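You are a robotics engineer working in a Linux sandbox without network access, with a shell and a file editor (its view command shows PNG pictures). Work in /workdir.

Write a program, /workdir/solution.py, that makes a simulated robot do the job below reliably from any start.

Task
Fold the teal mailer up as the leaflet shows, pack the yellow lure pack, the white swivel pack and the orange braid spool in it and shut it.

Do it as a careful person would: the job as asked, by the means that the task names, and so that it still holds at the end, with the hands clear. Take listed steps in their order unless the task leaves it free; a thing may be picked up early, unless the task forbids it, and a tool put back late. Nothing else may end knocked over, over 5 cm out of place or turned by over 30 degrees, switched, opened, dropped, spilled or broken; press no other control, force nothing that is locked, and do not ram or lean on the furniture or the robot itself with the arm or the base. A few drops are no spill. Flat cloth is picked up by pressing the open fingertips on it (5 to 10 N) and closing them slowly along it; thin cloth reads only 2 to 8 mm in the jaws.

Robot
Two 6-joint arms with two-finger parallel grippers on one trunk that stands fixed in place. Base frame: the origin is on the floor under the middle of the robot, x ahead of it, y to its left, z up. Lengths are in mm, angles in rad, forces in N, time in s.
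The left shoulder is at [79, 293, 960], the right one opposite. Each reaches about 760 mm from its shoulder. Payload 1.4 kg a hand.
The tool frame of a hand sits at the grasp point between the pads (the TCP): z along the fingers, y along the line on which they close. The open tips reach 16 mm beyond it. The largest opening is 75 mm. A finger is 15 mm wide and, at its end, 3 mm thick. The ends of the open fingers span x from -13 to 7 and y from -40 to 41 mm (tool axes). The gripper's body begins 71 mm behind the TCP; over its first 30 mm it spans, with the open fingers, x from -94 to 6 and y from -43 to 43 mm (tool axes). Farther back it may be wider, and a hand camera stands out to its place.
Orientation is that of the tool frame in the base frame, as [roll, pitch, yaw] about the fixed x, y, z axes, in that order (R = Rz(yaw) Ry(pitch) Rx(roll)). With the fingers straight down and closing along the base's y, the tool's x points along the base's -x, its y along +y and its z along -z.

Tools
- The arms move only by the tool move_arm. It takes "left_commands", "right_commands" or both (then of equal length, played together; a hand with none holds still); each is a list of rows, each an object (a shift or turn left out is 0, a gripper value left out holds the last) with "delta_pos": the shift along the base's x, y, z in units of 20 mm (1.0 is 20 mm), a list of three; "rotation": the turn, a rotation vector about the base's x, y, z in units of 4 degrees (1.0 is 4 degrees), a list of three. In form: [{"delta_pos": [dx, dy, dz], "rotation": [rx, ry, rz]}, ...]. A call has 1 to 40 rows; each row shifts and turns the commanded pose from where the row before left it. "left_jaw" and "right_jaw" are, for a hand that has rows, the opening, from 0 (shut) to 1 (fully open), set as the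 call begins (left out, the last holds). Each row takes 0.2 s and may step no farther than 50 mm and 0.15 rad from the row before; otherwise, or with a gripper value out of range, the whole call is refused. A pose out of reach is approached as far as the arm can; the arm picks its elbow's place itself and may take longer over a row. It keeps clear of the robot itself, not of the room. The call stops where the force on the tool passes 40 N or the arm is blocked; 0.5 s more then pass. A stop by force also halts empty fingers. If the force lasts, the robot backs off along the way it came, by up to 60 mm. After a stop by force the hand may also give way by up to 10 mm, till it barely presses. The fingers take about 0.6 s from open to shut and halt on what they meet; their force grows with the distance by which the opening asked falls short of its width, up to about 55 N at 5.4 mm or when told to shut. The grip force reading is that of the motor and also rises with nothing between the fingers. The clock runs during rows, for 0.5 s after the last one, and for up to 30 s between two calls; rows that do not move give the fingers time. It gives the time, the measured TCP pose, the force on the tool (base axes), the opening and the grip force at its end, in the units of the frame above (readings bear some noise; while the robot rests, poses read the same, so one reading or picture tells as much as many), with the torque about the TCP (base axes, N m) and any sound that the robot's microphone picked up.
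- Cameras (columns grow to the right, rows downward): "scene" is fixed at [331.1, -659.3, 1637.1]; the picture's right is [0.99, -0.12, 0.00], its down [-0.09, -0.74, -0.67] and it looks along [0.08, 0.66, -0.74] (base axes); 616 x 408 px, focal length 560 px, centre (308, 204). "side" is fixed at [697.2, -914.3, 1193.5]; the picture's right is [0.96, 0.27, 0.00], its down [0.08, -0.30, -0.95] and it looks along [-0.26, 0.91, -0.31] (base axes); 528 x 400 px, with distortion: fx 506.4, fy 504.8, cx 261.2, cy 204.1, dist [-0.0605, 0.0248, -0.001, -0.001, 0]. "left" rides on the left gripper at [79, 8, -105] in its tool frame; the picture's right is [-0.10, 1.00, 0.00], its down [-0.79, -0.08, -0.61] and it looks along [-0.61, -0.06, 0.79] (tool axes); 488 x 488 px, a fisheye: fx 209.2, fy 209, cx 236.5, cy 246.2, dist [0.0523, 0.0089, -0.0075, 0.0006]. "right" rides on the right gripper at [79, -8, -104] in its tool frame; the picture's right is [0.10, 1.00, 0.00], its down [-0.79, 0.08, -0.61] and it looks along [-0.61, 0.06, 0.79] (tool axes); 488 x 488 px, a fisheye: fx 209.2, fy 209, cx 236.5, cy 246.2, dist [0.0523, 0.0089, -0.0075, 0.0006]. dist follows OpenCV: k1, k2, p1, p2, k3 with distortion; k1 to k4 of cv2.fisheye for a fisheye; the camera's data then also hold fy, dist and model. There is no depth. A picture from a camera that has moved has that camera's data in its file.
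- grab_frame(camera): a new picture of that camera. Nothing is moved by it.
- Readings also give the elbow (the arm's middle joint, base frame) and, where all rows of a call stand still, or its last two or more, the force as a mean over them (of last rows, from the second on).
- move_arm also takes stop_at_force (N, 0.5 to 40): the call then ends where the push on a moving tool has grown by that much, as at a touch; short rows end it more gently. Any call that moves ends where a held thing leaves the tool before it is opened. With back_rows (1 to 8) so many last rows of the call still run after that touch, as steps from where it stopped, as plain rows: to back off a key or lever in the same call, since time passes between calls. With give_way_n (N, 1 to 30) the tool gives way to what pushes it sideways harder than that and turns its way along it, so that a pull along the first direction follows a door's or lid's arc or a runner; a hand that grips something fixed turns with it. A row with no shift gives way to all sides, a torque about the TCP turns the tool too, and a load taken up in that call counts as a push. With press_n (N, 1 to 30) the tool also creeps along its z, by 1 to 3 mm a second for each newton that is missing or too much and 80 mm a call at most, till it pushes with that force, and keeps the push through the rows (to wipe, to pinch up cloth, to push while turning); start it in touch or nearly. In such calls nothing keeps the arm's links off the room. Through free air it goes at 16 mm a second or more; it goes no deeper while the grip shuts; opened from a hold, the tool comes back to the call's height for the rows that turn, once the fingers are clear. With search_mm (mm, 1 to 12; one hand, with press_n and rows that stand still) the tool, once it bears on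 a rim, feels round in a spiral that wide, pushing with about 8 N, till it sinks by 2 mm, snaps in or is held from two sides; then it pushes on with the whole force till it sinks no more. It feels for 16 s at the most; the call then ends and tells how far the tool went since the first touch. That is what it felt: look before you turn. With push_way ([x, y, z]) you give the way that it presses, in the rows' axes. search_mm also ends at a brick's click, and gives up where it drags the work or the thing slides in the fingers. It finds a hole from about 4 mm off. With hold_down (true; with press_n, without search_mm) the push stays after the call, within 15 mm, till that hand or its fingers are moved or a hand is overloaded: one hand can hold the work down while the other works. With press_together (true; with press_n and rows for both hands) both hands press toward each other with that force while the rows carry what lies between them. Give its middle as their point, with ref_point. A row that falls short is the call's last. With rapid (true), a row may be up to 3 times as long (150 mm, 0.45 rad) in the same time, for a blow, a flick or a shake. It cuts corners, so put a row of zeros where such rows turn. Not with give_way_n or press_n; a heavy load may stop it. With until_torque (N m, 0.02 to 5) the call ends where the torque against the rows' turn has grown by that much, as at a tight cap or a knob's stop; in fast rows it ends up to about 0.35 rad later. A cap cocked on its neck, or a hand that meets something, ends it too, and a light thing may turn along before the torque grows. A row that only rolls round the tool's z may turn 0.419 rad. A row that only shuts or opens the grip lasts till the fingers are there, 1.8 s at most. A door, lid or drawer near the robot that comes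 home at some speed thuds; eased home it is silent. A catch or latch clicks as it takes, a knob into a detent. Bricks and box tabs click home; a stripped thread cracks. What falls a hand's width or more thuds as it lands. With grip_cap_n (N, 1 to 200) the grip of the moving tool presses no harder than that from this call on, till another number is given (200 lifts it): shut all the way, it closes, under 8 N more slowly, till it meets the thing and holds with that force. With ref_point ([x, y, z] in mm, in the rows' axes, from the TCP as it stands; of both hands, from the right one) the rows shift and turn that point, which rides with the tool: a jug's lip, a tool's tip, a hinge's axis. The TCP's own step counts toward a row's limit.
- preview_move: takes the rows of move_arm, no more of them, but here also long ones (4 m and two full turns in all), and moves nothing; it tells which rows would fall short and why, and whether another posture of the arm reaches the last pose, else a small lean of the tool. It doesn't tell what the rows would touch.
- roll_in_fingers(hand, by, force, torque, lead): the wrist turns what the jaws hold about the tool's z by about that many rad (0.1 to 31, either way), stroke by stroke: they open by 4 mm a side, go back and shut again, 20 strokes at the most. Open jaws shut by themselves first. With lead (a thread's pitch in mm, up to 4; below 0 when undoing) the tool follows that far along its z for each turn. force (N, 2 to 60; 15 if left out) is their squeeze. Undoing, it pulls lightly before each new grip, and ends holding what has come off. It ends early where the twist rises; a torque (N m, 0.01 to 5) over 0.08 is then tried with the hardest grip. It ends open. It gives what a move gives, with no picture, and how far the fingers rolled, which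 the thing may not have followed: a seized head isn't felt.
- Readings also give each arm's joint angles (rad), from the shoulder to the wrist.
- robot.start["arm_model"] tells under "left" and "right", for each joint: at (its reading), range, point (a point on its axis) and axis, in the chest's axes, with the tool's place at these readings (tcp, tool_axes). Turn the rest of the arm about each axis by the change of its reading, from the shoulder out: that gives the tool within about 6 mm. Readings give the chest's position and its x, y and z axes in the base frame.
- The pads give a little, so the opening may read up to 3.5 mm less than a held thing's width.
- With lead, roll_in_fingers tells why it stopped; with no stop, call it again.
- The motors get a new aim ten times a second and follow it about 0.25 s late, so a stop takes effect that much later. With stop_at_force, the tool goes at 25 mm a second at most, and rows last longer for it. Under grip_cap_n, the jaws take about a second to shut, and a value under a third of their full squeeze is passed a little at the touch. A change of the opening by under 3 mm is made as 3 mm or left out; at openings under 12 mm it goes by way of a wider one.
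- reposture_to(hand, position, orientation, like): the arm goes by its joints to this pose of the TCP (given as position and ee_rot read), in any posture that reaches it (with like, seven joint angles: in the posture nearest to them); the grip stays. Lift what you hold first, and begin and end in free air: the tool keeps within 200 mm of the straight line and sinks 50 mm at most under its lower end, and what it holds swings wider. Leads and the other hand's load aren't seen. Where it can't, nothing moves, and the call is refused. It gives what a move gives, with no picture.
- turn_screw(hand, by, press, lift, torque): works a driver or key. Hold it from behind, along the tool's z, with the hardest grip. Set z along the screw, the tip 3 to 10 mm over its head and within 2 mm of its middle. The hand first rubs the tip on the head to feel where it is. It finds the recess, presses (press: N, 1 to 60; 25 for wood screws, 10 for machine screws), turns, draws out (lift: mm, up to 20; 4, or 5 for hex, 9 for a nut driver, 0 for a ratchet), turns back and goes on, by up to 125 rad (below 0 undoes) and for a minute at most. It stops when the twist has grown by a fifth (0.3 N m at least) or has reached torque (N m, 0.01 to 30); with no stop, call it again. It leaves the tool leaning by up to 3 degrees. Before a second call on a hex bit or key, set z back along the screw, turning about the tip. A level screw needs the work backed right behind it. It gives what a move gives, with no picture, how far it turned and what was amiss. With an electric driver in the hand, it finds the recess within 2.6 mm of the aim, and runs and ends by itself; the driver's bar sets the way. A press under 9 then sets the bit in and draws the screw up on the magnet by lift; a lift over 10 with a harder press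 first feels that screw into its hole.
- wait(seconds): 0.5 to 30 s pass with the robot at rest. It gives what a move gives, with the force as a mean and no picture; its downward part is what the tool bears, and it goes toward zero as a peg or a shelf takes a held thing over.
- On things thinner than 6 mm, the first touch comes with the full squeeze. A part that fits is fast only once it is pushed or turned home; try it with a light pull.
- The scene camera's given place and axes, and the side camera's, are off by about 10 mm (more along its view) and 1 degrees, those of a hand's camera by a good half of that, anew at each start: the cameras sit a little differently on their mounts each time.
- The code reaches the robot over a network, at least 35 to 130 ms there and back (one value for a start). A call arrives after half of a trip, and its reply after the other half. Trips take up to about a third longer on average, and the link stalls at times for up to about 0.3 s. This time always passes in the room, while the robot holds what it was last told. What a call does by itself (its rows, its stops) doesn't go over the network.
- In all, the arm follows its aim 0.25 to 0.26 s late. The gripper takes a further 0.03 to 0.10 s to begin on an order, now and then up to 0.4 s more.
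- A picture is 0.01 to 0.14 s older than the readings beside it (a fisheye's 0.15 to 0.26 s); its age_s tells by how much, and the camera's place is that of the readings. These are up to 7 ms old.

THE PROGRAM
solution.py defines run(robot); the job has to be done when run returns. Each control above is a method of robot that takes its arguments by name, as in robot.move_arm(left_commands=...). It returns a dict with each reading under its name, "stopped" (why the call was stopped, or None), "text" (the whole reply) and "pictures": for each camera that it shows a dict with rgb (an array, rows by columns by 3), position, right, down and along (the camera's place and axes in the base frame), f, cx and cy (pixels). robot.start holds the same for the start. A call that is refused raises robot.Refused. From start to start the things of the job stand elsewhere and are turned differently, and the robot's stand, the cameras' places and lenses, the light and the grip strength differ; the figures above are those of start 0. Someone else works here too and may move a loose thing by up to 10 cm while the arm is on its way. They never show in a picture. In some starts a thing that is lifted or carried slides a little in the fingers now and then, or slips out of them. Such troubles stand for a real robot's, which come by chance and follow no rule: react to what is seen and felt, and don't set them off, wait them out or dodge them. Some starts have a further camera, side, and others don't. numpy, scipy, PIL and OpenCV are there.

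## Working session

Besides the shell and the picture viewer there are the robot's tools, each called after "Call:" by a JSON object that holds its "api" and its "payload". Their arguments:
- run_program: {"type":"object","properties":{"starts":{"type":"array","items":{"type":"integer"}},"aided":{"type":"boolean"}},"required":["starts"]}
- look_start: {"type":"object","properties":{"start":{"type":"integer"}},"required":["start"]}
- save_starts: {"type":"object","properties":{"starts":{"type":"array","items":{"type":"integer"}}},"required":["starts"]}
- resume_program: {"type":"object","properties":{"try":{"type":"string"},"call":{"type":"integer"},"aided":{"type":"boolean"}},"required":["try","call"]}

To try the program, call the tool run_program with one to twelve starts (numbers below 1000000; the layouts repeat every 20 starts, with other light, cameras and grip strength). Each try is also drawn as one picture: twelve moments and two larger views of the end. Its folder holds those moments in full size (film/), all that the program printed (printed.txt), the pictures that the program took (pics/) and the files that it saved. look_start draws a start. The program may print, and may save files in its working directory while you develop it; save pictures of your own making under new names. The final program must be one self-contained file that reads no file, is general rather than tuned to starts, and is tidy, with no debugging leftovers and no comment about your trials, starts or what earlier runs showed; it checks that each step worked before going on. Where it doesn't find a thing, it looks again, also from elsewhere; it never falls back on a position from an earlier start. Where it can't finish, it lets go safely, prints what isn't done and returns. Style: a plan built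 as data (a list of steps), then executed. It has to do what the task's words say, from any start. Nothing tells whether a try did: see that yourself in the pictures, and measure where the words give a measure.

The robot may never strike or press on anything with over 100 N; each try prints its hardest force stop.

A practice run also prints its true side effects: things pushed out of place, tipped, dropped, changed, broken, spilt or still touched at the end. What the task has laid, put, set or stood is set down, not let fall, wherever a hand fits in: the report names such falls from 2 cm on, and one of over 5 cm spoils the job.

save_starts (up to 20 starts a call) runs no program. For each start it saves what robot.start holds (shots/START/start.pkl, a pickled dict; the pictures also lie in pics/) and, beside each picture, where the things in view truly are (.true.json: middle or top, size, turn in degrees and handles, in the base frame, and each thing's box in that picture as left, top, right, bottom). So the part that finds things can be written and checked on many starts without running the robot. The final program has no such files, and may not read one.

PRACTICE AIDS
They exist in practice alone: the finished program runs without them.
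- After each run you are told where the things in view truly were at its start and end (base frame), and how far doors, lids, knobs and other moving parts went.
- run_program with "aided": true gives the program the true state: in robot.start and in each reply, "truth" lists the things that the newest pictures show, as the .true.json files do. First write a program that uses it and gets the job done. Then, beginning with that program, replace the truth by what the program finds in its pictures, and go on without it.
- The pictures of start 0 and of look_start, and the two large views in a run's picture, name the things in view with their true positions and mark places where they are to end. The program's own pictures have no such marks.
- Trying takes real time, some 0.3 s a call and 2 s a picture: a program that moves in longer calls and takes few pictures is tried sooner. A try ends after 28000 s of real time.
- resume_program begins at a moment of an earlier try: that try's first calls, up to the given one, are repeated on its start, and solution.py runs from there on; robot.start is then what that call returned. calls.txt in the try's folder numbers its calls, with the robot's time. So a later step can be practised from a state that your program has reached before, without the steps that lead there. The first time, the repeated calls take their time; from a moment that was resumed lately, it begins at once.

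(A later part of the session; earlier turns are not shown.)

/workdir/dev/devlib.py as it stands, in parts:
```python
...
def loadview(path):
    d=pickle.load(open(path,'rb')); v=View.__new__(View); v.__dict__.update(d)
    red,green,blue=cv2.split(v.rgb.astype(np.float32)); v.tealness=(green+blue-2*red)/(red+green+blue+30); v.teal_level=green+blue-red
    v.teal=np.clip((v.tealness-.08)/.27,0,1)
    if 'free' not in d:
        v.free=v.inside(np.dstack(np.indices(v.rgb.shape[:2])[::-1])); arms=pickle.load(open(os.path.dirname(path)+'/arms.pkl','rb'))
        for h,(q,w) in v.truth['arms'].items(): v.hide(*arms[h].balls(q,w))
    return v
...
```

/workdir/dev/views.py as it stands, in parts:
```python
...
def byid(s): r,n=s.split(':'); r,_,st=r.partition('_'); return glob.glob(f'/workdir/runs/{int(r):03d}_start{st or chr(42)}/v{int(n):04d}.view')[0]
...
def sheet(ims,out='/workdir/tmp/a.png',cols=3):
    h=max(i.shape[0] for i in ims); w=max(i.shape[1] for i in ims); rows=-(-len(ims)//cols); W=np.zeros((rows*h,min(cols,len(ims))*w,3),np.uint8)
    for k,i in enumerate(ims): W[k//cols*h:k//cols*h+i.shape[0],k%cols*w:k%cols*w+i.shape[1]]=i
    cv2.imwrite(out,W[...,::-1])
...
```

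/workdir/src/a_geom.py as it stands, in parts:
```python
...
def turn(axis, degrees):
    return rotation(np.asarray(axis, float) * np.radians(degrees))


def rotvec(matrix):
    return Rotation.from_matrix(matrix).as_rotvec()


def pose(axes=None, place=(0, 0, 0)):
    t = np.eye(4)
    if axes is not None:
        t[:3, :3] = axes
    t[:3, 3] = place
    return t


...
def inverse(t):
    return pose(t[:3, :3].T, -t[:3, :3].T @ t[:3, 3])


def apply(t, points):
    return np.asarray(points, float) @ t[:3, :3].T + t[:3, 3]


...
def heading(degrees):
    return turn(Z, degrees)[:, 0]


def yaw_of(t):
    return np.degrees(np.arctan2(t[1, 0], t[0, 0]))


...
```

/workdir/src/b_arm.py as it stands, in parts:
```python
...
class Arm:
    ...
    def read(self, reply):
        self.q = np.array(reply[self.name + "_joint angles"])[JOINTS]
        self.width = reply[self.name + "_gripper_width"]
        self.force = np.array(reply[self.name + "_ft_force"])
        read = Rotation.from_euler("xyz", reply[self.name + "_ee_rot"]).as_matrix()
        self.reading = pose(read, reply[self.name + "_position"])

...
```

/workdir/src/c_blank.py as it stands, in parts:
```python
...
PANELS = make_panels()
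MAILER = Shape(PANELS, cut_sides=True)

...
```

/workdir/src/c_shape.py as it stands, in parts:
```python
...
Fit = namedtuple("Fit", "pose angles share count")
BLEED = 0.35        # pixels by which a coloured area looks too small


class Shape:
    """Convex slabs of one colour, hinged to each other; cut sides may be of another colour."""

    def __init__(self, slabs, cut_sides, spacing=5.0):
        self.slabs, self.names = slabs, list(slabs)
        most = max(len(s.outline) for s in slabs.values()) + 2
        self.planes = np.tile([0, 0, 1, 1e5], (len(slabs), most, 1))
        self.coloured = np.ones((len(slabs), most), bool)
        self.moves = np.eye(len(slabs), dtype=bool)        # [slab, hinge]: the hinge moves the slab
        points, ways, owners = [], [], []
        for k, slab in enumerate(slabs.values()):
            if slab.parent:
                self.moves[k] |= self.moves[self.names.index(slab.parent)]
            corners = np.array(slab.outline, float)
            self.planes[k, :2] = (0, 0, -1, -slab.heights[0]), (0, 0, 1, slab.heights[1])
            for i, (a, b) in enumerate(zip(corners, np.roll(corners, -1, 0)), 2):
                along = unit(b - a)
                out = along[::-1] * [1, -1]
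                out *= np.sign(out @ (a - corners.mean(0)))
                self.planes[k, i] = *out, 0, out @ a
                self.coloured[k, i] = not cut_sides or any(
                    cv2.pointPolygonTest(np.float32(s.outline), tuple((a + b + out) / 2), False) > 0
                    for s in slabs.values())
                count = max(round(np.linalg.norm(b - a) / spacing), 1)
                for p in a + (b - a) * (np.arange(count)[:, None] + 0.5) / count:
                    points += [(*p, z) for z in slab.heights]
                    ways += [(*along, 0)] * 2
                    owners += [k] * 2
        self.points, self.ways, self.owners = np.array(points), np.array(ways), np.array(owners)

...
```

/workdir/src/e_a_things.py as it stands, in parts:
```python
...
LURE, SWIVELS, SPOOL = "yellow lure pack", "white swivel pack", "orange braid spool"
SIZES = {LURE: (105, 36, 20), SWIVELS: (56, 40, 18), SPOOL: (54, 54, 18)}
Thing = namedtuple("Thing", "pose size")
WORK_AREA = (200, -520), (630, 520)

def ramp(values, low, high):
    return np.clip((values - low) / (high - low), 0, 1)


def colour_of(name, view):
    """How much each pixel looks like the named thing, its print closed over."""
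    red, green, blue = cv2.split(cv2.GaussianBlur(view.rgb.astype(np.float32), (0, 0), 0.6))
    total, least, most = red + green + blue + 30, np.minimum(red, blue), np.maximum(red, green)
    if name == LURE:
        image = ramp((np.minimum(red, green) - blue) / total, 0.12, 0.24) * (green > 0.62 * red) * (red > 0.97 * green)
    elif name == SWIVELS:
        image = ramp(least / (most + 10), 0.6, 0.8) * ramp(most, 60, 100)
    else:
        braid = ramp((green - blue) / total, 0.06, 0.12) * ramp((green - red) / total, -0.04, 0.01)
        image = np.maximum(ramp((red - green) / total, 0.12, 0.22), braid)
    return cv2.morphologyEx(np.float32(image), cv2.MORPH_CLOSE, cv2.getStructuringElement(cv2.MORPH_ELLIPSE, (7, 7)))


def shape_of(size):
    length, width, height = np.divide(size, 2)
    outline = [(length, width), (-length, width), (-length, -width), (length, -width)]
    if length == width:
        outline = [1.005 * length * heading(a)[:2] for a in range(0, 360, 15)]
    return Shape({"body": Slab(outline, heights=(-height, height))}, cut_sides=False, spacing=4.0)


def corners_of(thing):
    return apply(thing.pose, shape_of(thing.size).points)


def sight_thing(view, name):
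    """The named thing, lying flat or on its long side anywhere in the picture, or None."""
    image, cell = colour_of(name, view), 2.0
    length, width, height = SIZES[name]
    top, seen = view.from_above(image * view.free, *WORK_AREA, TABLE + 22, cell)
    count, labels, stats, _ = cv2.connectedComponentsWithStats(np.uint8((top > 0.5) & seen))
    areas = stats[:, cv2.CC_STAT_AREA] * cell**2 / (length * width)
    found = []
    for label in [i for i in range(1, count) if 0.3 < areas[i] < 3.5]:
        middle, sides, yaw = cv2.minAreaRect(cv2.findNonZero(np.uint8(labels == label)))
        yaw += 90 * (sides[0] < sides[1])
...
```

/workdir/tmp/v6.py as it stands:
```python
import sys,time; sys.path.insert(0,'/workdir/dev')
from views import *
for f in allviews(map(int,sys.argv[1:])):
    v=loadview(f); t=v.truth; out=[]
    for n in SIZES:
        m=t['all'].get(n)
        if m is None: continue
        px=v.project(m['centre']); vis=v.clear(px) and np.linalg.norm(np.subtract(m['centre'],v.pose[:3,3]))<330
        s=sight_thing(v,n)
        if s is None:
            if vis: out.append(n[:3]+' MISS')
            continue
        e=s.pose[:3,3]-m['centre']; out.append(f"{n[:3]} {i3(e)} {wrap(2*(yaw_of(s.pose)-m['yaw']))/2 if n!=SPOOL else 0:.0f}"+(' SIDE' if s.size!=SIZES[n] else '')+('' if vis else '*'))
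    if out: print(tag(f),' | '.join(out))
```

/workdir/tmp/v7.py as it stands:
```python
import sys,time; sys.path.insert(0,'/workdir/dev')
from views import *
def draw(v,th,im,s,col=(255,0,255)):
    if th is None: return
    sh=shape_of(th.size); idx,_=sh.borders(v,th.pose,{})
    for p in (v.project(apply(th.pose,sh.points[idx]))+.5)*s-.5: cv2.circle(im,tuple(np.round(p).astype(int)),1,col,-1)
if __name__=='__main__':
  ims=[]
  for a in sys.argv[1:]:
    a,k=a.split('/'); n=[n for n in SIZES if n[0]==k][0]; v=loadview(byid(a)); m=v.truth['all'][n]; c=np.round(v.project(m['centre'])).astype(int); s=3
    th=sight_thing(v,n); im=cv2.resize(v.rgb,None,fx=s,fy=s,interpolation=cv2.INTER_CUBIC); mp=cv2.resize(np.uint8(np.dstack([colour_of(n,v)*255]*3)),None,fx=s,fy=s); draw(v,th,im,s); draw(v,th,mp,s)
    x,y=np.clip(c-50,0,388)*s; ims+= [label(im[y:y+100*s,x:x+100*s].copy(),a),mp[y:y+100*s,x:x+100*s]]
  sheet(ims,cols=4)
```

View /workdir/tmp/a.png

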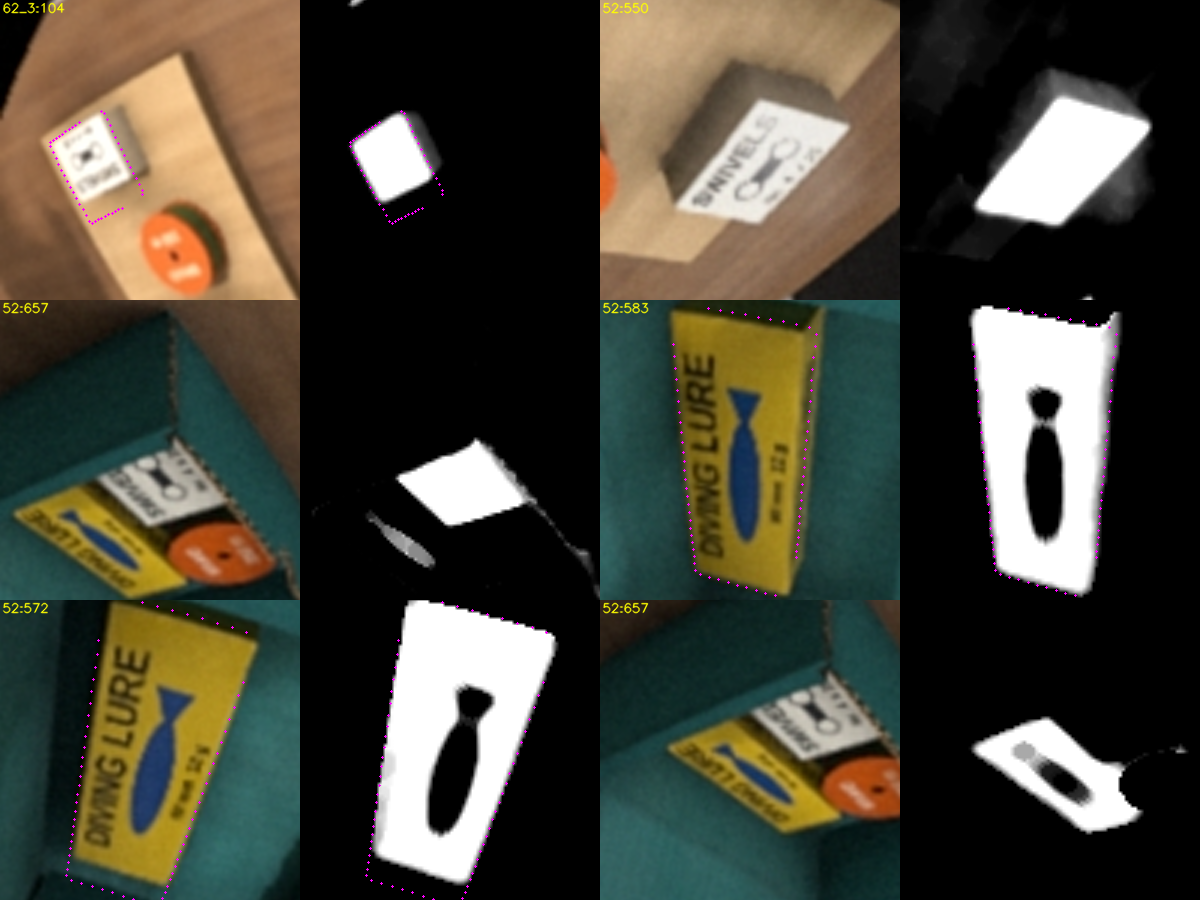

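```bash
cd /workdir/src; python - <<'E'
s=open('e_a_things.py').read()
s=s[:s.index('def ramp(')]+'''def ramp(values, low, high):
    return np.clip((values - low) / (high - low), 0, 1)


def colour_of(name, view):
    """How much each pixel has the named thing's colour, and how bright it is."""
    red, green, blue = cv2.split(view.rgb.astype(np.float32))
    total, least, most = red + green + blue + 30, np.minimum(red, blue), np.maximum(red, green)
    if name == LURE:
        return ramp((np.minimum(red, green) - blue) / total, 0.12, 0.22) * (green > 0.62 * red) * (red > 0.9 * green), most
    if name == SWIVELS:
        return ramp(least / (most + 10), 0.6, 0.78) * ramp(most, 60, 100), most
    return ramp((red - green) / total, 0.125, 0.2), most


def without_print(image):
    return cv2.morphologyEx(np.float32(image), cv2.MORPH_CLOSE, cv2.getStructuringElement(cv2.MORPH_ELLIPSE, (7, 7)))


def shape_of(size, top_only=False):
    length, width, height = np.divide(size, 2)
    outline = [(length, width), (-length, width), (-length, -width), (length, -width)]
    if length == width:
        outline = [1.005 * length * heading(a)[:2] for a in range(0, 360, 15)]
    heights = (height - 0.01 if top_only else -height, height)
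    return Shape({"body": Slab(outline, heights=heights)}, cut_sides=False, spacing=4.0)


def corners_of(thing):
    return apply(thing.pose, shape_of(thing.size).points)


def sight_thing(view, name):
    """The named thing, lying flat or on its long side below the camera, by its bright top; or None."""
    colour, brightness = colour_of(name, view)
    length, width, height = SIZES[name]
    cell, level = 2.0, TABLE + 25

    def from_above(image):
        top, seen = view.from_above(np.float32(image), *WORK_AREA, level, cell)
        return top * seen

    count, labels, stats, middles = cv2.connectedComponentsWithStats(np.uint8(from_above(without_print(colour) * view.free) > 0.6))
    aside = np.linalg.norm(WORK_AREA[0] + middles * cell - view.pose[:2, 3], axis=1) / (view.pose[2, 3] - level)
    areas = stats[:, cv2.CC_STAT_AREA] * cell**2 / (length * width)
    found = []
    for label in [i for i in range(1, count) if 0.3 < areas[i] < 3.5 and aside[i] < 1.7]:
        bright = np.percentile(from_above(brightness)[labels == label], 85)
        image = without_print(colour * ramp(brightness / bright, 0.4, 0.9))
        top = np.uint8((labels == label) & (from_above(image) > 0.6))
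        middle, sides, yaw = cv2.minAreaRect(cv2.findNonZero(top if top.any() else np.uint8(labels == label)))
        yaw += 90 * (sides[0] < sides[1])
        for size in [(length, width, height)] + [(length, height, width)] * (length != width):
            place = pose(turn(Z, yaw), [*(WORK_AREA[0] + np.multiply(middle, cell)), level - size[2] / 2])
            spread = 12, 12, 12, 0.02, 0.02, 0.25 if length != width else 0.001
            shape = shape_of(size, top_only=True)
            fit = shape.fit(view, image, place, {}, spread, {}, (12, 6, 3, 2))
            score = fit.count / len(shape.points) + 0.1 * (size[2] == height)
            if fit.share > 0.7 and score > 0.6 and -12 < fit.pose[2, 3] - size[2] / 2 - TABLE < 32:
                found.append((score, Thing(fit.pose, size)))
    return max(found, key=lambda f: f[0])[1] if found else None


def sight_held(view, name, thing):
    """A thing between the fingers, which may have slid or tipped there; its x axis lies along the pads."""
    fit = shape_of(thing.size).fit(view, without_print(colour_of(name, view)[0]), thing.pose, {}, (8, 1, 4, 0.02, 0.12, 0.02), {}, (16, 8, 4, 2))
    return fit
'''
open('e_a_things.py','w').write(s)
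E
cd ..; python tmp/v6.py 52 62 | cut -c1-90 | paste - - 
```

```text
052:0534 yel -3,0,-2 1 | whi -1,1,4 0 | ora -3,1,4 0	052:0550 yel MISS | whi 7,-6,5 1 | ora 2,-3,2 0
052:0552 yel MISS	052:0553 yel MISS
052:0568 yel MISS	052:0572 yel -1,-1,0 0
052:0573 yel -1,-1,-1 0	052:0583 yel -2,-3,5 -0
052:0585 whi 3,-3,1 1 | ora 2,-2,2 0	052:0595 whi MISS | ora MISS
052:0597 yel MISS | whi MISS | ora MISS	052:0598 yel MISS | whi MISS | ora MISS
052:0612 yel MISS | whi MISS | ora MISS	052:0616 yel -3,-2,1 1 | whi MISS | ora MISS
052:0618 yel MISS | whi MISS | ora 1,0,1 0	052:0631 whi MISS | ora MISS
052:0633 yel MISS | whi MISS | ora MISS	052:0634 yel MISS | whi MISS | ora MISS
052:0650 whi MISS | ora MISS	052:0654 yel -1,-2,3 1 | whi MISS | ora MISS
052:0657 yel -3,10,5 1 | whi MISS | ora 0,4,4 0*	062:0074 yel -5,26,10 1* | whi 4,23,11 1* | ora 3,15,4 0*
062:0083 yel -7,23,7 1* | whi 0,20,8 2* | ora -2,17,5 0*	062:0095 yel -8,23,9 1* | whi 0,21,10 1* | ora -2,17,7 0*
062:0104 yel -6,22,9 1* | whi 2,19,10 2* | ora 0,16,7 0*	062:0113 yel -5,24,10 1* | whi 2,21,12 2* | ora 1,15,6 0*
062:0125 yel -5,25,9 1* | whi 3,22,9 1* | ora 1,19,6 0*	062:0134 yel -5,23,8 1* | whi 2,20,9 2* | ora 1,17,6 0*
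062:0143 yel -5,22,9 1* | whi 2,19,9 1* | ora 0,16,7 0*	062:0153 yel -5,22,9 1* | whi 3,21,10 1* | ora 1,17,7 0*
062:0162 yel -7,23,8 0* | whi 1,21,9 1* | ora -1,18,6 0*	062:0164 ora MISS
062:0320 yel -8,19,8 1* | whi 2,15,6 2* | ora -1,14,6 0*	062:0400 yel MISS | ora MISS
062:0434 yel MISS | ora 1,5,0 0	062:0072 yel 12,4,2 0* | whi 17,8,7 1* | ora 16,-1,1 0*
062:0081 yel 23,11,6 1* | whi 25,10,11 2* | ora 25,8,7 0*	062:0093 yel 15,11,5 -1* | whi 18,17,9 0* | ora 18,8,4 0*
062:0102 yel 24,9,7 1* | whi 27,8,12 2* | ora 26,6,8 0*	062:0111 yel 23,9,8 1* | whi 25,9,11 2* | ora 24,7,9 0*
062:0122 yel 6,-1,7 -1* | whi 9,3,11 1* | ora 9,-2,7 0*	062:0131 yel 22,12,6 1* | whi 25,13,11 2* | ora 24,9,7 0*
062:0141 yel 8,2,6 -1* | whi 10,6,10 0* | ora 10,0,6 0*	062:0150 yel 23,9,7 1* | whi 25,11,12 2* | ora 24,7,8 0*
062:0159 yel 8,-1,7 -1* | whi 10,3,10 1* | ora 10,-2,7 0*	062:0168 yel 22,11,7 1* | whi 25,10,12 2* | ora 24,7,7 0*
062:0170 ora MISS	062:0188 yel MISS
062:0344 ora 21,2,5 0*	062:0419 whi MISS
062:0461 ora MISS	062:0479 yel MISS
```

```bash
cd /workdir/src; python - <<'E'
s=open('c_shape.py').read()
s=s.replace("BLEED = 0.35        # pixels by which a coloured area looks too small\n","")
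s=s.replace("def __init__(self, slabs, cut_sides, spacing=5.0):\n        self.slabs, self.names = slabs, list(slabs)\n","def __init__(self, slabs, cut_sides, spacing, bleed):\n        self.slabs, self.names = slabs, list(slabs)\n        self.bleed = bleed          # pixels by which the coloured area looks too small\n").replace("+ BLEED","+ self.bleed")
open('c_shape.py','w').write(s)
s=open('c_blank.py').read().replace("Shape(PANELS, cut_sides=True)","Shape(PANELS, cut_sides=True, spacing=5.0, bleed=0.35)"); open('c_blank.py','w').write(s)
s=open('e_a_things.py').read().replace("spacing=4.0)","spacing=4.0, bleed=0.0)"); open('e_a_things.py','w').write(s)
E
cd ..; python tmp/v6.py 52 62 | cut -c1-90 | grep -v "^052.*MISS.*MISS" | sed -n '1,16p;30,34p' | paste - - 
cat > tmp/v8.py <<'E'
import sys; sys.path.insert(0,'/workdir/tmp')
from v7 import *
ims=[]; rng=np.random.default_rng(0)
for a in sys.argv[1:]:
    a,k=a.split('/'); n=[n for n in SIZES if n[0]==k][0]; v=loadview(byid(a)); m=v.truth['all'][n]; s=2
    tip=v.hands['right'][0]; facing=yaw_of(tip); size=SIZES[n] if k!='w' else (40,56,18)
    T=pose(turn(Z,facing),m['centre']); 
    for d in (0,-7,7):
        f=sight_held(v,n,Thing(T@pose(place=(d,0,0)),size)); e=inverse(T)@f.pose; print(a,d,i3(e[:3,3]),i3(np.degrees(rotvec(e[:3,:3]))),round(f.share,2),f.count)
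    im=cv2.resize(v.rgb,None,fx=s,fy=s,interpolation=cv2.INTER_CUBIC); mp=cv2.resize(np.uint8(np.dstack([without_print(colour_of(n,v)[0])*(.5+.5*v.free)*255]*3)),None,fx=s,fy=s)
    for i in (im,mp): draw(v,Thing(f.pose,size),i,s); ims.append(label(i[300:620,320:640].copy(),a))
sheet(ims,cols=4)
E
python tmp/v8.py 52:550/y 52:553/y 52:595/w 52:598/w 52:631/o 52:634/o
```

```text
052:0534 yel -1,0,-4 0 | whi 0,1,1 0 | ora -1,1,0 0	052:0550 yel MISS | whi 4,-4,3 1 | ora 1,0,0 0
052:0552 yel MISS	052:0553 yel MISS
052:0568 yel MISS	052:0572 yel -1,1,-2 0
052:0573 yel -1,1,-3 0	052:0583 yel -1,-1,3 -0
052:0585 whi 3,-3,0 1 | ora 2,-2,0 0	052:0657 yel 1,15,1 1 | whi MISS | ora 1,7,2 0*
062:0074 yel -4,23,8 1* | whi 4,18,7 1* | ora 4,9,-1 0*	062:0083 yel -4,18,3 1* | whi 1,14,4 2* | ora 0,11,0 0*
062:0095 yel -6,18,6 1* | whi 0,15,6 1* | ora 0,11,2 0*	062:0104 yel -4,18,5 1* | whi 2,14,6 2* | ora 1,10,2 0*
062:0113 yel -4,20,8 1* | whi 3,16,8 2* | ora 3,9,1 0*	062:0125 yel -4,21,6 1* | whi 3,17,5 1* | ora 2,13,1 0*
062:0122 yel 10,-7,3 -1* | whi 10,-2,8 0* | ora 11,-9,3 0*	062:0131 yel 26,7,2 1* | whi 26,8,8 2* | ora 26,3,2 0*
062:0141 yel 11,-4,2 -1* | whi 11,0,6 0* | ora 13,-6,1 0*	062:0150 yel 27,4,3 1* | whi 26,6,9 2* | ora 27,1,3 0*
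062:0159 yel 11,-6,2 -1* | whi 10,-2,7 0* | ora 12,-8,3 0*	
52:550 0 -1,2,-1 0,0,0 0.92 47
52:550 -7 -1,2,-1 0,0,0 0.96 49
52:550 7 -1,2,-1 0,0,0 0.94 47
52:553 0 -5,0,-2 0,0,0 0.37 17
52:553 -7 -7,0,-3 0,0,0 0.33 15
52:553 7 -2,0,-1 0,-2,0 0.28 13
52:595 0 -4,1,-1 0,0,0 1.0 37
52:595 -7 -5,1,-2 0,0,0 1.0 37
52:595 7 -3,0,0 0,-1,0 1.0 35
52:598 0 -1,0,0 0,-1,0 0.97 33
52:598 -7 -2,0,0 0,0,0 1.0 34
52:598 7 1,0,1 0,-2,0 0.97 33
52:631 0 -3,0,-1 0,0,0 0.62 28
52:631 -7 -4,0,-1 0,0,0 0.62 28
52:631 7 -2,0,-1 0,0,0 0.62 28
52:634 0 6,-1,3 0,-3,0 0.82 33
52:634 -7 4,-1,2 0,-2,0 0.8 33
52:634 7 8,-1,3 0,-3,0 0.78 31
```

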